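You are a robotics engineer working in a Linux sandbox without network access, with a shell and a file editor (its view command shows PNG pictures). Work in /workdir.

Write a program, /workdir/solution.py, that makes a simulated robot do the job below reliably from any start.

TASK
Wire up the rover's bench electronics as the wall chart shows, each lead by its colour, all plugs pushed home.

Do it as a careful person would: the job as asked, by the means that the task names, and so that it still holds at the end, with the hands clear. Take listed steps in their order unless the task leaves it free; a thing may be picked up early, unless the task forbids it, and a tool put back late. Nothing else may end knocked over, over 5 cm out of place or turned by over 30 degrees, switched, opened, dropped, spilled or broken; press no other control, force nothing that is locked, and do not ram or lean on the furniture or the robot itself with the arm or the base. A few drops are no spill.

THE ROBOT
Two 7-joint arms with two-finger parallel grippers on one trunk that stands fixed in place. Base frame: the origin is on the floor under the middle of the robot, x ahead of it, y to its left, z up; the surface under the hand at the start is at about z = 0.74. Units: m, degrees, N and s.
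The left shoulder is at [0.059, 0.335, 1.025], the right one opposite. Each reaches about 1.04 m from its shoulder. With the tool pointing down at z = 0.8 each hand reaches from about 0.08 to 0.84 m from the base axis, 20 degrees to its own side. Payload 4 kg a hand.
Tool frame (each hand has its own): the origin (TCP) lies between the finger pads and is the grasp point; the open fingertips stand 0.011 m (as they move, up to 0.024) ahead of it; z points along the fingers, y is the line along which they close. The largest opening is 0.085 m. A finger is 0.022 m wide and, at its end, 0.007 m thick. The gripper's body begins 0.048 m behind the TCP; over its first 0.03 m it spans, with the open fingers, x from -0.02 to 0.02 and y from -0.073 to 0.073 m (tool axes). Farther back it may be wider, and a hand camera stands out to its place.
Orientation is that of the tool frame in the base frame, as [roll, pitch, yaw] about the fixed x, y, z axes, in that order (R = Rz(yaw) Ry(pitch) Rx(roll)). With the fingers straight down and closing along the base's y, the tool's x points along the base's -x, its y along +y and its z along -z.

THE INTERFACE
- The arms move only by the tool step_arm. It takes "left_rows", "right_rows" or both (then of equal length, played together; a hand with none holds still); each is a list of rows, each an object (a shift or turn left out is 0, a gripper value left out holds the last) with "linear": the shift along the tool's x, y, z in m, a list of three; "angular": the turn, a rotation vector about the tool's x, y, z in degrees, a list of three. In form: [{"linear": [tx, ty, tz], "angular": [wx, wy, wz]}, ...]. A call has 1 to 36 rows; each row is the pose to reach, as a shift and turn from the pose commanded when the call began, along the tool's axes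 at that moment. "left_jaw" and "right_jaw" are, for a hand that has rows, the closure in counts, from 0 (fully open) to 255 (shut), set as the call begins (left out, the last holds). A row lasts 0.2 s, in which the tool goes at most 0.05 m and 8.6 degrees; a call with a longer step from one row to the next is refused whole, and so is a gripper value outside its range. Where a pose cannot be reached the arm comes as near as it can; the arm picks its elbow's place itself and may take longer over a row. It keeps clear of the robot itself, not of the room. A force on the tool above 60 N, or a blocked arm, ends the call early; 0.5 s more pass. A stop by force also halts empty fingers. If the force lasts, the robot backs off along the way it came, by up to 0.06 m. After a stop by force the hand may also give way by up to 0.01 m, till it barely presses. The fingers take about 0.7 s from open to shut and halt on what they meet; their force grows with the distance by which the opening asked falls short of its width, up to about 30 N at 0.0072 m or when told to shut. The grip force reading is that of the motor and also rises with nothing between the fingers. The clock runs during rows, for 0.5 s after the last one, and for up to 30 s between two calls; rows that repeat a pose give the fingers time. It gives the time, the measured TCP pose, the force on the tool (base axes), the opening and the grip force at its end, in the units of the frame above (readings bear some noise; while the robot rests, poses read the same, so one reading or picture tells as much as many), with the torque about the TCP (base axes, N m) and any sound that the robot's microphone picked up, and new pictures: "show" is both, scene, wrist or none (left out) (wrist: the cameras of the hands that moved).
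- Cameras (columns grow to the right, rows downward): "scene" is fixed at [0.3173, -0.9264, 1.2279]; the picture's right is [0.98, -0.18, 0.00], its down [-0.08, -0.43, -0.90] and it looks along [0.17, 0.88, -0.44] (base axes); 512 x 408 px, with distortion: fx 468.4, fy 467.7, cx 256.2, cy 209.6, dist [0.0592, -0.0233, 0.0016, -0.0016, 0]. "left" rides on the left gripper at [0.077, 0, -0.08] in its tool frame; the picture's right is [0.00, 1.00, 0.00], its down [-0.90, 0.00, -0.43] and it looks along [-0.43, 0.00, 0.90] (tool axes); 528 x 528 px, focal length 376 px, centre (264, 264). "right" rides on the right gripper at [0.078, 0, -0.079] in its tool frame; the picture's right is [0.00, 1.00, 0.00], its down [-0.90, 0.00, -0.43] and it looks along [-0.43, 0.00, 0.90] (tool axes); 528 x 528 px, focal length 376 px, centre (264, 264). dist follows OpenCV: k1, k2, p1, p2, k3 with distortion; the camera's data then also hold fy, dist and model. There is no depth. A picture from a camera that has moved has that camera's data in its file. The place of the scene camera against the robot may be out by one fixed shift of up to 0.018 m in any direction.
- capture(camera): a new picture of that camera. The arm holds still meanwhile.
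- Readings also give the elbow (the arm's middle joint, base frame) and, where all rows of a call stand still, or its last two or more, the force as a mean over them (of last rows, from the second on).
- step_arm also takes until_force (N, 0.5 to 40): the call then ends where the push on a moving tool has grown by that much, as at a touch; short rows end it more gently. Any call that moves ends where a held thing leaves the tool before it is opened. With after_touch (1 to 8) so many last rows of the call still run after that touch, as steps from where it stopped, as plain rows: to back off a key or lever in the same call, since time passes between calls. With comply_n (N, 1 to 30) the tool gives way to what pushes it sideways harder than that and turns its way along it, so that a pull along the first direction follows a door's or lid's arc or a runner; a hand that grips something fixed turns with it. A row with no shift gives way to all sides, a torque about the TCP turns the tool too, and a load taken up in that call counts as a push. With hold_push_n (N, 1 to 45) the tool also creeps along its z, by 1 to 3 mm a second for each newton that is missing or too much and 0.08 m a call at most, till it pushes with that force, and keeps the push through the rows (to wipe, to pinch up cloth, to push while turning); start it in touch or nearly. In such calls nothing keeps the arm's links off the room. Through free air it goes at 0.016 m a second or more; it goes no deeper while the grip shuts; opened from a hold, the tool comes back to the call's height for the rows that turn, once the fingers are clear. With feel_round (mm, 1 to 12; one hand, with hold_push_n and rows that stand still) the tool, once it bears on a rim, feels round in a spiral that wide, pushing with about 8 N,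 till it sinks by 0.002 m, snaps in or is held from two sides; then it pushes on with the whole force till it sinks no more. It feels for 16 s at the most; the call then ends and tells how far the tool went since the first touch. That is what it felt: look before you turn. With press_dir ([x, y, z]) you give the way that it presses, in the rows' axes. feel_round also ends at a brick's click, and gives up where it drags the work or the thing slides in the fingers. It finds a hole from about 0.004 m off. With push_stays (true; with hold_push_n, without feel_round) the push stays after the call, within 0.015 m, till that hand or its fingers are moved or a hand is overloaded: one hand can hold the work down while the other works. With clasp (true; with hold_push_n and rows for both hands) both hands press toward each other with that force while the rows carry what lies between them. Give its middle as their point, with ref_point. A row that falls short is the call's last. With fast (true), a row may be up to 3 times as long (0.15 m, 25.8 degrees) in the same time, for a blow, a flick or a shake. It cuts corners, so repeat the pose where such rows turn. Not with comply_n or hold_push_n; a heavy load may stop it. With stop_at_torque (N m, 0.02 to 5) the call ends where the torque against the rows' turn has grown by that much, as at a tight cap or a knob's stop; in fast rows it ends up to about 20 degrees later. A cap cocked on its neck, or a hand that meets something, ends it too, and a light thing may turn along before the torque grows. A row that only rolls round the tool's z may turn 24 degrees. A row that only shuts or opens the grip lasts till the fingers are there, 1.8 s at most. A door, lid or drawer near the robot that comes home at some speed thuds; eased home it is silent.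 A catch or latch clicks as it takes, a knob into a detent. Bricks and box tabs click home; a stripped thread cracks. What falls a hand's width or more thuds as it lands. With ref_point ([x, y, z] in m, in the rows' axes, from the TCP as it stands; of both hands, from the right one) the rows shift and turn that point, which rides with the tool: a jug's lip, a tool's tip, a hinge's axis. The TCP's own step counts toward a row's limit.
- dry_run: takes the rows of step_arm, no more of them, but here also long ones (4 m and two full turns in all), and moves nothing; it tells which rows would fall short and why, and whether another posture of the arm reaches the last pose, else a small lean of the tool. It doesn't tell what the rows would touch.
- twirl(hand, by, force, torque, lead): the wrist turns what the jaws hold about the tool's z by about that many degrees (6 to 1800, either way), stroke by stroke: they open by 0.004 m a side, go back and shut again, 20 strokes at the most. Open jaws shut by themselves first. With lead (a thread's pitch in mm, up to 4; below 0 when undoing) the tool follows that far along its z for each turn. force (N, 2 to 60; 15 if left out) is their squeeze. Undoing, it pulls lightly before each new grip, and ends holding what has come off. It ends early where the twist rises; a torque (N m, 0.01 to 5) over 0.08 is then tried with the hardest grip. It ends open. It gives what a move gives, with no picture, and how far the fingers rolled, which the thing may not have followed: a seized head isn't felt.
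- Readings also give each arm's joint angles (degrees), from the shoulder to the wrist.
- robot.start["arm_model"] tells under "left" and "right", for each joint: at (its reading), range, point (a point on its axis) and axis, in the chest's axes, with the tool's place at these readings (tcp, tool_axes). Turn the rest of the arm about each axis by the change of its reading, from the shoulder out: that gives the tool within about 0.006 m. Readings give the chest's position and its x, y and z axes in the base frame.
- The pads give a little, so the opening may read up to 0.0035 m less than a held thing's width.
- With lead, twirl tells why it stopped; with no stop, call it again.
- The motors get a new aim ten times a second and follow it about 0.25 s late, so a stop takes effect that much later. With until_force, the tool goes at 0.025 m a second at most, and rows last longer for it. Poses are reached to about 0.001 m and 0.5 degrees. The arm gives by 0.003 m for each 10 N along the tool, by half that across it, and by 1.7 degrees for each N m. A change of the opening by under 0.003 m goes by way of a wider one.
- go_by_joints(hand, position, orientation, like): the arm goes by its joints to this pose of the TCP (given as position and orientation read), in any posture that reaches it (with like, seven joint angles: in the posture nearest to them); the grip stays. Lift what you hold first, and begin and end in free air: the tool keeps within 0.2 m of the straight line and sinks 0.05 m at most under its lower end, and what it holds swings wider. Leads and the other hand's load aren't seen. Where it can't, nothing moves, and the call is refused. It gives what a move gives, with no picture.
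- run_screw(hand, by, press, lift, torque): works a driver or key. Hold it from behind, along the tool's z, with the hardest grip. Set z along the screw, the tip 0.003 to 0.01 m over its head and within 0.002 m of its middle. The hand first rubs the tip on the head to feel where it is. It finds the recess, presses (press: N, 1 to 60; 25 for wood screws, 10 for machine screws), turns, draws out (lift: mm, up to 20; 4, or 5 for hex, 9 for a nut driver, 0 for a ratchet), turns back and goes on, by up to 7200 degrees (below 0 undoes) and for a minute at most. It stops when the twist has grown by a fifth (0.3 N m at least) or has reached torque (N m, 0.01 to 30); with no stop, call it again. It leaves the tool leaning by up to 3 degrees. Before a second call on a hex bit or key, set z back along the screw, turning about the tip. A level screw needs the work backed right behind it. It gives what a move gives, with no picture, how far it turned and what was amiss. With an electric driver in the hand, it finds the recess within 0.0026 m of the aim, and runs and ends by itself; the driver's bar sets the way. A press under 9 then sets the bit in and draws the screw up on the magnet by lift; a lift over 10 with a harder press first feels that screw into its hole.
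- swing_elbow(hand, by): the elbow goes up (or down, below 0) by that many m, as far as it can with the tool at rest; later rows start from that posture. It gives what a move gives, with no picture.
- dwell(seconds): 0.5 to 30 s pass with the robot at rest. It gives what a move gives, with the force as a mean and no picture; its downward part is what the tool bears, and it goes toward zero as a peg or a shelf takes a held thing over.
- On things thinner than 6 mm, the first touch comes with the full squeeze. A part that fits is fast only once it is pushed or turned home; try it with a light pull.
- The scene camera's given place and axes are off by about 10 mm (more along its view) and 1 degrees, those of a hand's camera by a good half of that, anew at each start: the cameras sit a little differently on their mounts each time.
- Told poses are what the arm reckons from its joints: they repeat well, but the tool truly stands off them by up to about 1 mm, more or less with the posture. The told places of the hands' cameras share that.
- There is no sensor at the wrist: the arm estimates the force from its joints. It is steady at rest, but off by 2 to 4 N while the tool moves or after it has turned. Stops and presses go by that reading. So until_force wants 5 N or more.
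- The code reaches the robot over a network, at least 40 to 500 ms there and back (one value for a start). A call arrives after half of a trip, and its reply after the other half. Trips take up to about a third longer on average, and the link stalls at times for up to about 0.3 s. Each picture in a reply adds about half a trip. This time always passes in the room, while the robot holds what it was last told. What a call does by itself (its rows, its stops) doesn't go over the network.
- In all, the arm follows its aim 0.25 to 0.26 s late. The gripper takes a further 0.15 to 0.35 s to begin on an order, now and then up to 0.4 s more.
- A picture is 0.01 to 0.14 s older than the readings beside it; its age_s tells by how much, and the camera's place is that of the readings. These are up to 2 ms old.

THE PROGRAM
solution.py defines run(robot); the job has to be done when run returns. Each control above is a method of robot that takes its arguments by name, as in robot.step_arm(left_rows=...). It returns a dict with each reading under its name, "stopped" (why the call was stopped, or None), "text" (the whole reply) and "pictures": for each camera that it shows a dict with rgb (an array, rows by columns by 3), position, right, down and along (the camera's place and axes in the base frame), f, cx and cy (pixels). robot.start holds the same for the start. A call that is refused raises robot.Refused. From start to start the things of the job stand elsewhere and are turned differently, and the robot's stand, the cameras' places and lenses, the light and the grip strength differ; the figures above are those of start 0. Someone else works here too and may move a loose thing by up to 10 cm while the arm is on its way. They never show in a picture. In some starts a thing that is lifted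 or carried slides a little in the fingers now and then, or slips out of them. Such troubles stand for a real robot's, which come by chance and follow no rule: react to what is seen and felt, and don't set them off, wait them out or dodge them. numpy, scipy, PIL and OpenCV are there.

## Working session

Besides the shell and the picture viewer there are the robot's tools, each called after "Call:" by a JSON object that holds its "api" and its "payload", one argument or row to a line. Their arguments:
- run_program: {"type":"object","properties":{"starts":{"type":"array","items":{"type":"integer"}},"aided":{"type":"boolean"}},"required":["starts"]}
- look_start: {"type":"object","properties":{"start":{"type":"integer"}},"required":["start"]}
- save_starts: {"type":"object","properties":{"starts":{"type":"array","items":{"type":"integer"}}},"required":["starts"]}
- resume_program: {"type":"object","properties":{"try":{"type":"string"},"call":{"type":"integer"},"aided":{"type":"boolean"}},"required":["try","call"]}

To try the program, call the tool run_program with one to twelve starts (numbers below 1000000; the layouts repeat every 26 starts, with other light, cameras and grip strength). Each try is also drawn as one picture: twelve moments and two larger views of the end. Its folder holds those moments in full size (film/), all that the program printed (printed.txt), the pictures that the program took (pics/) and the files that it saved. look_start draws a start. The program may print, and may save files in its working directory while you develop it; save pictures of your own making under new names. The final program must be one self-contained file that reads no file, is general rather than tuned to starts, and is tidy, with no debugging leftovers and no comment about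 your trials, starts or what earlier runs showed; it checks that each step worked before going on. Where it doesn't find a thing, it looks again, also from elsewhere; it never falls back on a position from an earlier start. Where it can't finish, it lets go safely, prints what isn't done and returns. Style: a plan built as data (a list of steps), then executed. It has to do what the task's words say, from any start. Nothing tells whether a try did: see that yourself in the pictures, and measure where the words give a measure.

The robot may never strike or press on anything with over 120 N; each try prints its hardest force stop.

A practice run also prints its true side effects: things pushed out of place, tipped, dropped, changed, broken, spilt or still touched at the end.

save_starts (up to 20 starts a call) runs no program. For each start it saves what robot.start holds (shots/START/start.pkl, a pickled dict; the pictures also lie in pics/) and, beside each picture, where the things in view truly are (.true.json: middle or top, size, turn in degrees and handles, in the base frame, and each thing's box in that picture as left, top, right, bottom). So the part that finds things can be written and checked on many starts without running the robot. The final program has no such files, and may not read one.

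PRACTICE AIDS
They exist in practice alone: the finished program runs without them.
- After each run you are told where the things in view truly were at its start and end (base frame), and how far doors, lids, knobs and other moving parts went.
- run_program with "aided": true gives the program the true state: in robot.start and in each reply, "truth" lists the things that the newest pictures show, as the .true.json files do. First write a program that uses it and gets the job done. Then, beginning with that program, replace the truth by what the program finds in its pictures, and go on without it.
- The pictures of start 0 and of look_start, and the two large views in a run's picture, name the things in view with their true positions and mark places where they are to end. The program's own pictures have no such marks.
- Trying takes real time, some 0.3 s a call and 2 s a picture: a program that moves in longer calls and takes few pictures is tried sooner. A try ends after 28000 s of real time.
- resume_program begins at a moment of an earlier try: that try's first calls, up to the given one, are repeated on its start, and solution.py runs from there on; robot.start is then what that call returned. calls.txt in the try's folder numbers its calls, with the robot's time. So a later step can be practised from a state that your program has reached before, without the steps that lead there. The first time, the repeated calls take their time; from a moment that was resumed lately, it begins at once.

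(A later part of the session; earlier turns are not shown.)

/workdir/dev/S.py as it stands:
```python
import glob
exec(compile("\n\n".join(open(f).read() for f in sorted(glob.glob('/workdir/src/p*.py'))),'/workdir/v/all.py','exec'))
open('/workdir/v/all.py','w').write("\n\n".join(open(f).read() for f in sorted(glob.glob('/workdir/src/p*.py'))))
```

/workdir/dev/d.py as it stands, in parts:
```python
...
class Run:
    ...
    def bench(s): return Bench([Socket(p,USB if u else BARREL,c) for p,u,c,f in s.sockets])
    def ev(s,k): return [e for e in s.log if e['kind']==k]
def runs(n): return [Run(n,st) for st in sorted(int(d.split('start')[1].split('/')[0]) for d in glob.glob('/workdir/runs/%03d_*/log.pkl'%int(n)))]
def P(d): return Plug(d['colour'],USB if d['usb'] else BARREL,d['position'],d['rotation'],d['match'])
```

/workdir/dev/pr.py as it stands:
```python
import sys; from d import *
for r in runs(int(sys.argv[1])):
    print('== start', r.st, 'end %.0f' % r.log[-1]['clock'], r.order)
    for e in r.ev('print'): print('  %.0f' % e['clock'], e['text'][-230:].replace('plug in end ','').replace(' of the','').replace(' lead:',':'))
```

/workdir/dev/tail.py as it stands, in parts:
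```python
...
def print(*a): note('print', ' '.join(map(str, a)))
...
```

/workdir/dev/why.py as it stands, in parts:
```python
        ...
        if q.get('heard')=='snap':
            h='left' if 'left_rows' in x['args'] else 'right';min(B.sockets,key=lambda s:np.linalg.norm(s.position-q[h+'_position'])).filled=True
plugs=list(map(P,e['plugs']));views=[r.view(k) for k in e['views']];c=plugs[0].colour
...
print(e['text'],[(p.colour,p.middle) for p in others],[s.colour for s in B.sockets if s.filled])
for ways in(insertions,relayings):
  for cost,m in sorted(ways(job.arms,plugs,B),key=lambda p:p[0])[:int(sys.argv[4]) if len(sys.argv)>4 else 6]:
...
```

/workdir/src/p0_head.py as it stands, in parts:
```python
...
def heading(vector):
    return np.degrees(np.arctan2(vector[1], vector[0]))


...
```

Call:
{"api": "run_program", "payload": {
  "starts": [2,7,10,3,13,22,4,20],
  "aided": true
}}

```text
start 2: the program ran to its end; ended at 48 s after 14 calls; force stops 0; side effects: none; picture: runs/014_start2/film.png
truly, at the start (base frame, m): purple patch lead middle [0.436, 0.461, 0.743]; purple plug middle [0.55, 0.466, 0.748], turned 72.0 degrees; purple plug middle [0.525, 0.39, 0.748], turned 72.0 degrees; orange patch lead middle [0.372, 0.235, 0.742]; orange plug middle [0.456, 0.31, 0.748], turned 111.0 degrees; orange plug middle [0.487, 0.235, 0.748], turned 111.0 degrees; red patch lead middle [0.469, 0.161, 0.743]; red plug middle [0.583, 0.173, 0.748], turned 74.0 degrees; red plug middle [0.562, 0.096, 0.748], turned 77.0 degrees; yellow patch lead middle [0.433, 0.02, 0.743]; yellow plug middle [0.544, 0.045, 0.748], turned 82.0 degrees; yellow plug middle [0.533, -0.034, 0.748], turned 82.0 degrees; blue patch lead middle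 [0.416, -0.123, 0.743]; blue plug middle [0.523, -0.078, 0.747], turned 92.0 degrees; blue plug middle [0.526, -0.158, 0.747], turned 92.0 degrees; green patch lead middle [0.412, -0.28, 0.743]
truly, at the end (base frame, m): purple patch lead middle [0.436, 0.461, 0.743]; purple plug middle [0.55, 0.466, 0.748], turned 72.0 degrees; purple plug middle [0.525, 0.39, 0.748], turned 72.0 degrees; orange patch lead middle [0.372, 0.235, 0.742]; orange plug middle [0.456, 0.31, 0.748], turned 111.0 degrees; orange plug middle [0.487, 0.235, 0.748], turned 111.0 degrees; red patch lead middle [0.469, 0.161, 0.743]; red plug middle [0.583, 0.173, 0.748], turned 74.0 degrees; red plug middle [0.562, 0.096, 0.748], turned 77.0 degrees; yellow patch lead middle [0.433, 0.02, 0.743]; yellow plug middle [0.544, 0.045, 0.748], turned 82.0 degrees; yellow plug middle [0.533, -0.034, 0.748], turned 82.0 degrees; blue patch lead middle [0.416, -0.123, 0.743]; blue plug middle [0.523, -0.078, 0.747], turned 92.0 degrees; blue plug middle [0.526, -0.158, 0.747], turned 92.0 degrees; green patch lead middle [0.412, -0.28, 0.743]
lour, attempt)
                   ~~~~~~~~~~~~~~~^^^^^^^^^^^^^^^^^
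  File "solution.py", line 1476, in new
    r = old(*a, **k); after(r, *a, **k); return r
  File "solution.py", line 1242, in find_plugs
    views += self.look_at(spot + aside)
             ~~~~~~~~~~~~^^^^^^^^^^^^^^
  File "solution.py", line 1227, in look_at
    approach()
    ~~~~~~~~^^
TypeError: 'tuple' object is not callable

start 7: the program ran to its end; ended at 50 s after 23 calls; force stops 0; side effects: none; picture: runs/014_start7/film.png
truly, at the start (base frame, m): purple patch lead middle [0.51, 0.296, 0.743]; purple plug middle [0.6, 0.366, 0.748], turned 107.0 degrees; purple plug middle [0.624, 0.289, 0.748], turned 107.0 degrees; orange patch lead middle [0.514, 0.128, 0.743]; orange plug middle [0.601, 0.201, 0.748], turned 110.0 degrees; orange plug middle [0.628, 0.126, 0.748], turned 110.0 degrees; red patch lead middle [0.515, 0.009, 0.743]; red plug middle [0.617, 0.06, 0.748], turned 96.0 degrees; red plug middle [0.626, -0.02, 0.748], turned 96.0 degrees; yellow patch lead middle [0.503, -0.143, 0.743]; yellow plug middle [0.612, -0.109, 0.748], turned 87.0 degrees; yellow plug middle [0.608, -0.189, 0.748], turned 87.0 degrees; blue patch lead middle [0.397, -0.181, 0.739]; blue plug middle [0.509, -0.152, 0.748], turned 85.0 degrees; blue plug middle [0.5, -0.232, 0.747], turned 84.0 degrees; green patch lead middle [0.526, -0.523, 0.743]
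truly, at the end (base frame, m): purple patch lead middle [0.51, 0.296, 0.743]; purple plug middle [0.6, 0.366, 0.748], turned 107.0 degrees; purple plug middle [0.624, 0.289, 0.748], turned 107.0 degrees; orange patch lead middle [0.514, 0.128, 0.743]; orange plug middle [0.601, 0.201, 0.748], turned 110.0 degrees; orange plug middle [0.628, 0.126, 0.748], turned 110.0 degrees; red patch lead middle [0.515, 0.009, 0.743]; red plug middle [0.617, 0.06, 0.748], turned 96.0 degrees; red plug middle [0.626, -0.02, 0.748], turned 96.0 degrees; yellow patch lead middle [0.503, -0.143, 0.743]; yellow plug middle [0.612, -0.109, 0.748], turned 87.0 degrees; yellow plug middle [0.608, -0.189, 0.748], turned 87.0 degrees; blue patch lead middle [0.397, -0.181, 0.739]; blue plug middle [0.509, -0.152, 0.748], turned 85.0 degrees; blue plug middle [0.5, -0.232, 0.747], turned 84.0 degrees; green patch lead middle [0.526, -0.523, 0.743]
lour, attempt)
                   ~~~~~~~~~~~~~~~^^^^^^^^^^^^^^^^^
  File "solution.py", line 1476, in new
    r = old(*a, **k); after(r, *a, **k); return r
  File "solution.py", line 1242, in find_plugs
    views += self.look_at(spot + aside)
             ~~~~~~~~~~~~^^^^^^^^^^^^^^
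  File "solution.py", line 1227, in look_at
    approach()
    ~~~~~~~~^^
TypeError: 'tuple' object is not callable

start 10: the program ran to its end; ended at 44 s after 13 calls; force stops 0; side effects: none; picture: runs/014_start10/film.png
truly, at the start (base frame, m): purple patch lead middle [0.399, 0.381, 0.743]; purple plug middle [0.487, 0.454, 0.748], turned 109.0 degrees; purple plug middle [0.513, 0.378, 0.748], turned 109.0 degrees; orange patch lead middle [0.354, 0.268, 0.741]; orange plug middle [0.467, 0.259, 0.748], turned 65.0 degrees; orange plug middle [0.434, 0.187, 0.748], turned 65.0 degrees; red patch lead middle [0.446, 0.107, 0.743]; red plug middle [0.558, 0.13, 0.748], turned 81.0 degrees; red plug middle [0.546, 0.051, 0.748], turned 82.0 degrees; yellow patch lead middle [0.455, -0.022, 0.743]; yellow plug middle [0.563, 0.014, 0.748], turned 88.0 degrees; yellow plug middle [0.561, -0.066, 0.748], turned 88.0 degrees; blue patch lead middle [0.457, -0.169, 0.743]; blue plug middle [0.561, -0.119, 0.747], turned 95.0 degrees; blue plug middle [0.569, -0.199, 0.747], turned 95.0 degrees; green patch lead middle [0.389, -0.345, 0.743]
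truly, at the end (base frame, m): purple patch lead middle [0.399, 0.381, 0.743]; purple plug middle [0.487, 0.454, 0.748], turned 109.0 degrees; purple plug middle [0.513, 0.378, 0.748], turned 109.0 degrees; orange patch lead middle [0.354, 0.268, 0.741]; orange plug middle [0.467, 0.259, 0.748], turned 65.0 degrees; orange plug middle [0.434, 0.187, 0.748], turned 65.0 degrees; red patch lead middle [0.446, 0.107, 0.743]; red plug middle [0.558, 0.13, 0.748], turned 81.0 degrees; red plug middle [0.546, 0.051, 0.748], turned 82.0 degrees; yellow patch lead middle [0.455, -0.022, 0.743]; yellow plug middle [0.563, 0.014, 0.748], turned 88.0 degrees; yellow plug middle [0.561, -0.066, 0.748], turned 88.0 degrees; blue patch lead middle [0.457, -0.169, 0.743]; blue plug middle [0.561, -0.119, 0.747], turned 95.0 degrees; blue plug middle [0.569, -0.199, 0.747], turned 95.0 degrees; green patch lead middle [0.389, -0.345, 0.743]
lour, attempt)
                   ~~~~~~~~~~~~~~~^^^^^^^^^^^^^^^^^
  File "solution.py", line 1476, in new
    r = old(*a, **k); after(r, *a, **k); return r
  File "solution.py", line 1242, in find_plugs
    views += self.look_at(spot + aside)
             ~~~~~~~~~~~~^^^^^^^^^^^^^^
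  File "solution.py", line 1227, in look_at
    approach()
    ~~~~~~~~^^
TypeError: 'tuple' object is not callable

start 3: the program ran to its end; ended at 52 s after 23 calls; force stops 0; side effects: none; picture: runs/014_start3/film.png
truly, at the start (base frame, m): purple patch lead middle [0.484, 0.351, 0.743]; purple plug middle [0.592, 0.388, 0.748], turned 89.0 degrees; purple plug middle [0.59, 0.308, 0.748], turned 89.0 degrees; orange patch lead middle [0.374, 0.119, 0.742]; orange plug middle [0.467, 0.185, 0.748], turned 105.0 degrees; orange plug middle [0.488, 0.108, 0.748], turned 105.0 degrees; red patch lead middle [0.422, -0.024, 0.743]; red plug middle [0.525, 0.023, 0.748], turned 94.0 degrees; red plug middle [0.531, -0.057, 0.748], turned 94.0 degrees; yellow patch lead middle [0.415, -0.167, 0.743]; yellow plug middle [0.519, -0.121, 0.748], turned 93.0 degrees; yellow plug middle [0.524, -0.201, 0.748], turned 93.0 degrees; blue patch lead middle [0.455, -0.31, 0.743]; blue plug middle [0.549, -0.243, 0.747], turned 105.0 degrees; blue plug middle [0.57, -0.32, 0.747], turned 105.0 degrees; green patch lead middle [0.352, -0.381, 0.74]
truly, at the end (base frame, m): purple patch lead middle [0.484, 0.351, 0.743]; purple plug middle [0.592, 0.388, 0.748], turned 89.0 degrees; purple plug middle [0.59, 0.308, 0.748], turned 89.0 degrees; orange patch lead middle [0.374, 0.119, 0.742]; orange plug middle [0.467, 0.185, 0.748], turned 105.0 degrees; orange plug middle [0.488, 0.108, 0.748], turned 105.0 degrees; red patch lead middle [0.422, -0.024, 0.743]; red plug middle [0.525, 0.023, 0.748], turned 94.0 degrees; red plug middle [0.531, -0.057, 0.748], turned 94.0 degrees; yellow patch lead middle [0.415, -0.167, 0.743]; yellow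 plug middle [0.519, -0.121, 0.748], turned 93.0 degrees; yellow plug middle [0.524, -0.201, 0.748], turned 93.0 degrees; blue patch lead middle [0.455, -0.31, 0.743]; blue plug middle [0.549, -0.243, 0.747], turned 105.0 degrees; blue plug middle [0.57, -0.32, 0.747], turned 105.0 degrees; green patch lead middle [0.352, -0.381, 0.74]
lour, attempt)
                   ~~~~~~~~~~~~~~~^^^^^^^^^^^^^^^^^
  File "solution.py", line 1476, in new
    r = old(*a, **k); after(r, *a, **k); return r
  File "solution.py", line 1242, in find_plugs
    views += self.look_at(spot + aside)
             ~~~~~~~~~~~~^^^^^^^^^^^^^^
  File "solution.py", line 1227, in look_at
    approach()
    ~~~~~~~~^^
TypeError: 'tuple' object is not callable

start 13: the program ran to its end; ended at 26 s after 12 calls; force stops 0; side effects: none; picture: runs/014_start13/film.png
truly, at the start (base frame, m): purple patch lead middle [0.485, 0.418, 0.743]; purple plug middle [0.596, 0.39, 0.748], turned 56.0 degrees; purple plug middle [0.551, 0.324, 0.748], turned 56.0 degrees; orange patch lead middle [0.456, 0.205, 0.743]; orange plug middle [0.569, 0.219, 0.748], turned 77.0 degrees; orange plug middle [0.551, 0.141, 0.748], turned 77.0 degrees; red patch lead middle [0.471, 0.056, 0.743]; red plug middle [0.576, 0.099, 0.748], turned 92.0 degrees; red plug middle [0.579, 0.019, 0.748], turned 92.0 degrees; yellow patch lead middle [0.471, -0.101, 0.743]; yellow plug middle [0.579, -0.063, 0.748], turned 89.0 degrees; yellow plug middle [0.577, -0.143, 0.748], turned 89.0 degrees; blue patch lead middle [0.402, -0.289, 0.743]; blue plug middle [0.501, -0.229, 0.747], turned 101.0 degrees; blue plug middle [0.516, -0.307, 0.747], turned 101.0 degrees; green patch lead middle [0.419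, -0.414, 0.743]
truly, at the end (base frame, m): purple patch lead middle [0.485, 0.418, 0.743]; purple plug middle [0.596, 0.39, 0.748], turned 56.0 degrees; purple plug middle [0.551, 0.324, 0.748], turned 56.0 degrees; orange patch lead middle [0.456, 0.205, 0.743]; orange plug middle [0.569, 0.219, 0.748], turned 77.0 degrees; orange plug middle [0.551, 0.141, 0.748], turned 77.0 degrees; red patch lead middle [0.471, 0.056, 0.743]; red plug middle [0.576, 0.099, 0.748], turned 92.0 degrees; red plug middle [0.579, 0.019, 0.748], turned 92.0 degrees; yellow patch lead middle [0.471, -0.101, 0.743]; yellow plug middle [0.579, -0.063, 0.748], turned 89.0 degrees; yellow plug middle [0.577, -0.143, 0.748], turned 89.0 degrees; blue patch lead middle [0.402, -0.289, 0.743]; blue plug middle [0.501, -0.229, 0.747], turned 101.0 degrees; blue plug middle [0.516, -0.307, 0.747], turned 101.0 degrees; green patch lead middle [0.419, -0.414, 0.743]
lour, attempt)
                   ~~~~~~~~~~~~~~~^^^^^^^^^^^^^^^^^
  File "solution.py", line 1476, in new
    r = old(*a, **k); after(r, *a, **k); return r
  File "solution.py", line 1242, in find_plugs
    views += self.look_at(spot + aside)
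             ~~~~~~~~~~~~^^^^^^^^^^^^^^
  File "solution.py", line 1227, in look_at
    approach()
    ~~~~~~~~^^
TypeError: 'tuple' object is not callable

start 22: the program ran to its end; ended at 43 s after 14 calls; force stops 0; side effects: none; picture: runs/014_start22/film.png
truly, at the start (base frame, m): purple patch lead middle [0.516, 0.271, 0.743]; purple plug middle [0.612, 0.332, 0.748], turned 103.0 degrees; purple plug middle [0.629, 0.254, 0.748], turned 103.0 degrees; orange patch lead middle [0.401, 0.151, 0.741]; orange plug middle [0.499, 0.209, 0.748], turned 101.0 degrees; orange plug middle [0.514, 0.131, 0.748], turned 101.0 degrees; red patch lead middle [0.491, 0.062, 0.743]; red plug middle [0.588, 0.122, 0.748], turned 101.0 degrees; red plug middle [0.604, 0.043, 0.748], turned 101.0 degrees; yellow patch lead middle [0.472, -0.099, 0.744]; yellow plug middle [0.548, -0.013, 0.748], turned 118.0 degrees; yellow plug middle [0.585, -0.084, 0.748], turned 117.0 degrees; blue patch lead middle [0.477, -0.169, 0.744]; blue plug middle [0.593, -0.163, 0.748], turned 74.0 degrees; blue plug middle [0.569, -0.239, 0.747], turned 72.0 degrees; green patch lead middle [0.46, -0.382, 0.743]
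truly, at the end (base frame, m): purple patch lead middle [0.516, 0.271, 0.743]; purple plug middle [0.612, 0.332, 0.748], turned 103.0 degrees; purple plug middle [0.629, 0.254, 0.748], turned 103.0 degrees; orange patch lead middle [0.401, 0.151, 0.741]; orange plug middle [0.499, 0.209, 0.748], turned 101.0 degrees; orange plug middle [0.514, 0.131, 0.748], turned 101.0 degrees; red patch lead middle [0.491, 0.062, 0.743]; red plug middle [0.588, 0.122, 0.748], turned 101.0 degrees; red plug middle [0.604, 0.043, 0.748], turned 101.0 degrees; yellow patch lead middle [0.472, -0.099, 0.744]; yellow plug middle [0.548, -0.013, 0.748], turned 118.0 degrees; yellow plug middle [0.585, -0.084, 0.748], turned 117.0 degrees; blue patch lead middle [0.477, -0.169, 0.744]; blue plug middle [0.593, -0.163, 0.748], turned 74.0 degrees; blue plug middle [0.569, -0.239, 0.747], turned 72.0 degrees; green patch lead middle [0.46, -0.382, 0.743]
lour, attempt)
                   ~~~~~~~~~~~~~~~^^^^^^^^^^^^^^^^^
  File "solution.py", line 1476, in new
    r = old(*a, **k); after(r, *a, **k); return r
  File "solution.py", line 1242, in find_plugs
    views += self.look_at(spot + aside)
             ~~~~~~~~~~~~^^^^^^^^^^^^^^
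  File "solution.py", line 1227, in look_at
    approach()
    ~~~~~~~~^^
TypeError: 'tuple' object is not callable

start 4: the program ran to its end; ended at 28 s after 12 calls; force stops 0; side effects: none; picture: runs/014_start4/film.png
truly, at the start (base frame, m): purple patch lead middle [0.453, 0.246, 0.743]; purple plug middle [0.56, 0.287, 0.748], turned 91.0 degrees; purple plug middle [0.56, 0.207, 0.748], turned 91.0 degrees; orange patch lead middle [0.358, 0.192, 0.741]; orange plug middle [0.469, 0.216, 0.748], turned 82.0 degrees; orange plug middle [0.458, 0.137, 0.748], turned 82.0 degrees; red patch lead middle [0.444, 0.078, 0.743]; red plug middle [0.554, 0.119, 0.748], turned 87.0 degrees; red plug middle [0.549, 0.039, 0.748], turned 87.0 degrees; yellow patch lead middle [0.471, -0.063, 0.743]; yellow plug middle [0.581, -0.033, 0.748], turned 85.0 degrees; yellow plug middle [0.574, -0.113, 0.748], turned 85.0 degrees; blue patch lead middle [0.406, -0.207, 0.743]; blue plug middle [0.515, -0.168, 0.747], turned 89.0 degrees; blue plug middle [0.514, -0.248, 0.747], turned 89.0 degrees; green patch lead middle [0.487, -0.489, 0.743]
truly, at the end (base frame, m): purple patch lead middle [0.453, 0.246, 0.743]; purple plug middle [0.56, 0.287, 0.748], turned 91.0 degrees; purple plug middle [0.56, 0.207, 0.748], turned 91.0 degrees; orange patch lead middle [0.358, 0.192, 0.741]; orange plug middle [0.469, 0.216, 0.748], turned 82.0 degrees; orange plug middle [0.458, 0.137, 0.748], turned 82.0 degrees; red patch lead middle [0.444, 0.078, 0.743]; red plug middle [0.554, 0.119, 0.748], turned 87.0 degrees; red plug middle [0.549, 0.039, 0.748], turned 87.0 degrees; yellow patch lead middle [0.471, -0.063, 0.743]; yellow plug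 middle [0.581, -0.033, 0.748], turned 85.0 degrees; yellow plug middle [0.574, -0.113, 0.748], turned 85.0 degrees; blue patch lead middle [0.406, -0.207, 0.743]; blue plug middle [0.515, -0.168, 0.747], turned 89.0 degrees; blue plug middle [0.514, -0.248, 0.747], turned 89.0 degrees; green patch lead middle [0.487, -0.489, 0.743]
lour, attempt)
                   ~~~~~~~~~~~~~~~^^^^^^^^^^^^^^^^^
  File "solution.py", line 1476, in new
    r = old(*a, **k); after(r, *a, **k); return r
  File "solution.py", line 1242, in find_plugs
    views += self.look_at(spot + aside)
             ~~~~~~~~~~~~^^^^^^^^^^^^^^
  File "solution.py", line 1227, in look_at
    approach()
    ~~~~~~~~^^
TypeError: 'tuple' object is not callable

start 20: the program ran to its end; ended at 26 s after 12 calls; force stops 0; side effects: none; picture: runs/014_start20/film.png
truly, at the start (base frame, m): purple patch lead middle [0.395, 0.226, 0.739]; purple plug middle [0.478, 0.304, 0.748], turned 113.0 degrees; purple plug middle [0.509, 0.23, 0.748], turned 113.0 degrees; orange patch lead middle [0.511, 0.146, 0.743]; orange plug middle [0.59, 0.228, 0.748], turned 116.0 degrees; orange plug middle [0.625, 0.156, 0.748], turned 116.0 degrees; red patch lead middle [0.512, 0.002, 0.743]; red plug middle [0.604, 0.069, 0.748], turned 105.0 degrees; red plug middle [0.625, -0.008, 0.748], turned 105.0 degrees; yellow patch lead middle [0.499, -0.08, 0.745]; yellow plug middle [0.609, -0.048, 0.748], turned 85.0 degrees; yellow plug middle [0.603, -0.128, 0.748], turned 85.0 degrees; blue patch lead middle [0.463, -0.184, 0.743]; blue plug middle [0.579, -0.192, 0.747], turned 66.0 degrees; blue plug middle [0.546, -0.265, 0.747], turned 66.0 degrees; green patch lead middle [0.495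, -0.429, 0.743]
truly, at the end (base frame, m): purple patch lead middle [0.395, 0.226, 0.739]; purple plug middle [0.478, 0.304, 0.748], turned 113.0 degrees; purple plug middle [0.509, 0.23, 0.748], turned 113.0 degrees; orange patch lead middle [0.511, 0.146, 0.743]; orange plug middle [0.59, 0.228, 0.748], turned 116.0 degrees; orange plug middle [0.625, 0.156, 0.748], turned 116.0 degrees; red patch lead middle [0.512, 0.002, 0.743]; red plug middle [0.604, 0.069, 0.748], turned 105.0 degrees; red plug middle [0.625, -0.008, 0.748], turned 105.0 degrees; yellow patch lead middle [0.499, -0.08, 0.745]; yellow plug middle [0.609, -0.048, 0.748], turned 85.0 degrees; yellow plug middle [0.603, -0.128, 0.748], turned 85.0 degrees; blue patch lead middle [0.463, -0.184, 0.743]; blue plug middle [0.579, -0.192, 0.747], turned 66.0 degrees; blue plug middle [0.546, -0.265, 0.747], turned 66.0 degrees; green patch lead middle [0.495, -0.429, 0.743]
lour, attempt)
                   ~~~~~~~~~~~~~~~^^^^^^^^^^^^^^^^^
  File "solution.py", line 1476, in new
    r = old(*a, **k); after(r, *a, **k); return r
  File "solution.py", line 1242, in find_plugs
    views += self.look_at(spot + aside)
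             ~~~~~~~~~~~~^^^^^^^^^^^^^^
  File "solution.py", line 1227, in look_at
    approach()
    ~~~~~~~~^^
TypeError: 'tuple' object is not callable
```

```bash
cd /workdir; sed -i 's/^for ways in(insertions,relayings):/for ways in(insertions,lambda a,p,B:relayings(a,p,others,B,0)):/' dev/why.py; ./py dev/pr.py 14; cat > dev/t25.py <<'E'
from d import *
import re
for r in runs(sys.argv[1]):
    B=r.bench();print('==',r.st,r.ev('print')[0]['text'],'cpu %.0f wall %.0f'%(r.log[-1]['cpu'],r.log[-1]['wall']-r.log[0]['wall']),'refused',len(r.ev('refused')));A={}
    def rel(p):
        d=p.middle-A[p.colour];return 'd%.3f b%.0f h%.0f dip%.0f roll%.0f m%.2f'%(np.hypot(*d[:2]),heading(d),p.yaw,p.dip,p.roll,p.match)
    last=None
    for e in r.log:
        if e['kind']=='move':m=e['text'];last=None
        if e['kind']=='hover':last=P(e['plugs'][0]);v=e['views']
        if e['kind']=='call':
            q=e['reply']
            if e['args'].get('left_jaw',e['args'].get('right_jaw'))==255 and last.colour in A: print('  %.0f'%e['clock'],last.colour,'grip',rel(last),q[m.split()[0]+'_width'],v)
            if q.get('heard')=='snap':
                c=m.split()[1];print('  %.0f'%e['clock'],c,'snap',m[m.index('spin'):][:7]);A[c]=min(B.sockets,key=lambda s:np.linalg.norm(s.position-q[m.split()[0]+'_position'])).position
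        if e['kind']=='laid':print('      laid',e['text'][e['text'].index('yaw'):-7])
E
./py dev/t25.py 14
```

```text
== start 2 end 48 ['blue', 'green']
  31 variant 0.28
  48 ion.py", line 1242, in find_plugs
    views += self.look_at(spot + aside)
             ~~~~~~~~~~~~^^^^^^^^^^^^^^
  File "solution.py", line 1227, in look_at
    approach()
    ~~~~~~~~^^
TypeError: 'tuple' object is not callable

== start 3 end 52 ['blue', 'green']
  12 find the sockets: 11 sockets found
  52 variant 0.3
  52 ion.py", line 1242, in find_plugs
    views += self.look_at(spot + aside)
             ~~~~~~~~~~~~^^^^^^^^^^^^^^
  File "solution.py", line 1227, in look_at
    approach()
    ~~~~~~~~^^
TypeError: 'tuple' object is not callable

== start 4 end 28 ['blue', 'green']
  28 variant 0.32
  28 ion.py", line 1242, in find_plugs
    views += self.look_at(spot + aside)
             ~~~~~~~~~~~~^^^^^^^^^^^^^^
  File "solution.py", line 1227, in look_at
    approach()
    ~~~~~~~~^^
TypeError: 'tuple' object is not callable

== start 7 end 50 ['blue', 'green']
  11 find the sockets: 11 sockets found
  50 variant 0.28
  50 ion.py", line 1242, in find_plugs
    views += self.look_at(spot + aside)
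             ~~~~~~~~~~~~^^^^^^^^^^^^^^
  File "solution.py", line 1227, in look_at
    approach()
    ~~~~~~~~^^
TypeError: 'tuple' object is not callable

== start 10 end 44 ['blue', 'green']
  29 variant 0.28
  44 ion.py", line 1242, in find_plugs
    views += self.look_at(spot + aside)
             ~~~~~~~~~~~~^^^^^^^^^^^^^^
  File "solution.py", line 1227, in look_at
    approach()
    ~~~~~~~~^^
TypeError: 'tuple' object is not callable

== start 13 end 26 ['blue', 'green']
  26 variant 0.3
  26 ion.py", line 1242, in find_plugs
    views += self.look_at(spot + aside)
             ~~~~~~~~~~~~^^^^^^^^^^^^^^
  File "solution.py", line 1227, in look_at
    approach()
    ~~~~~~~~^^
TypeError: 'tuple' object is not callable

== start 20 end 26 ['blue', 'green']
  26 variant 0.32
  26 ion.py", line 1242, in find_plugs
    views += self.look_at(spot + aside)
             ~~~~~~~~~~~~^^^^^^^^^^^^^^
  File "solution.py", line 1227, in look_at
    approach()
    ~~~~~~~~^^
TypeError: 'tuple' object is not callable

== start 22 end 43 ['blue', 'green']
  30 variant 0.3
  43 ion.py", line 1242, in find_plugs
    views += self.look_at(spot + aside)
             ~~~~~~~~~~~~^^^^^^^^^^^^^^
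  File "solution.py", line 1227, in look_at
    approach()
    ~~~~~~~~^^
TypeError: 'tuple' object is not callable

== 2 variant 0.28 cpu 13 wall 90 refused 0
== 3 find the sockets: 11 sockets found cpu 17 wall 109 refused 0
== 4 variant 0.32 cpu 12 wall 55 refused 0
== 7 find the sockets: 11 sockets found cpu 18 wall 103 refused 0
== 10 variant 0.28 cpu 14 wall 86 refused 0
== 13 variant 0.3 cpu 11 wall 50 refused 0
== 20 variant 0.32 cpu 12 wall 53 refused 0
== 22 variant 0.3 cpu 12 wall 69 refused 0
```

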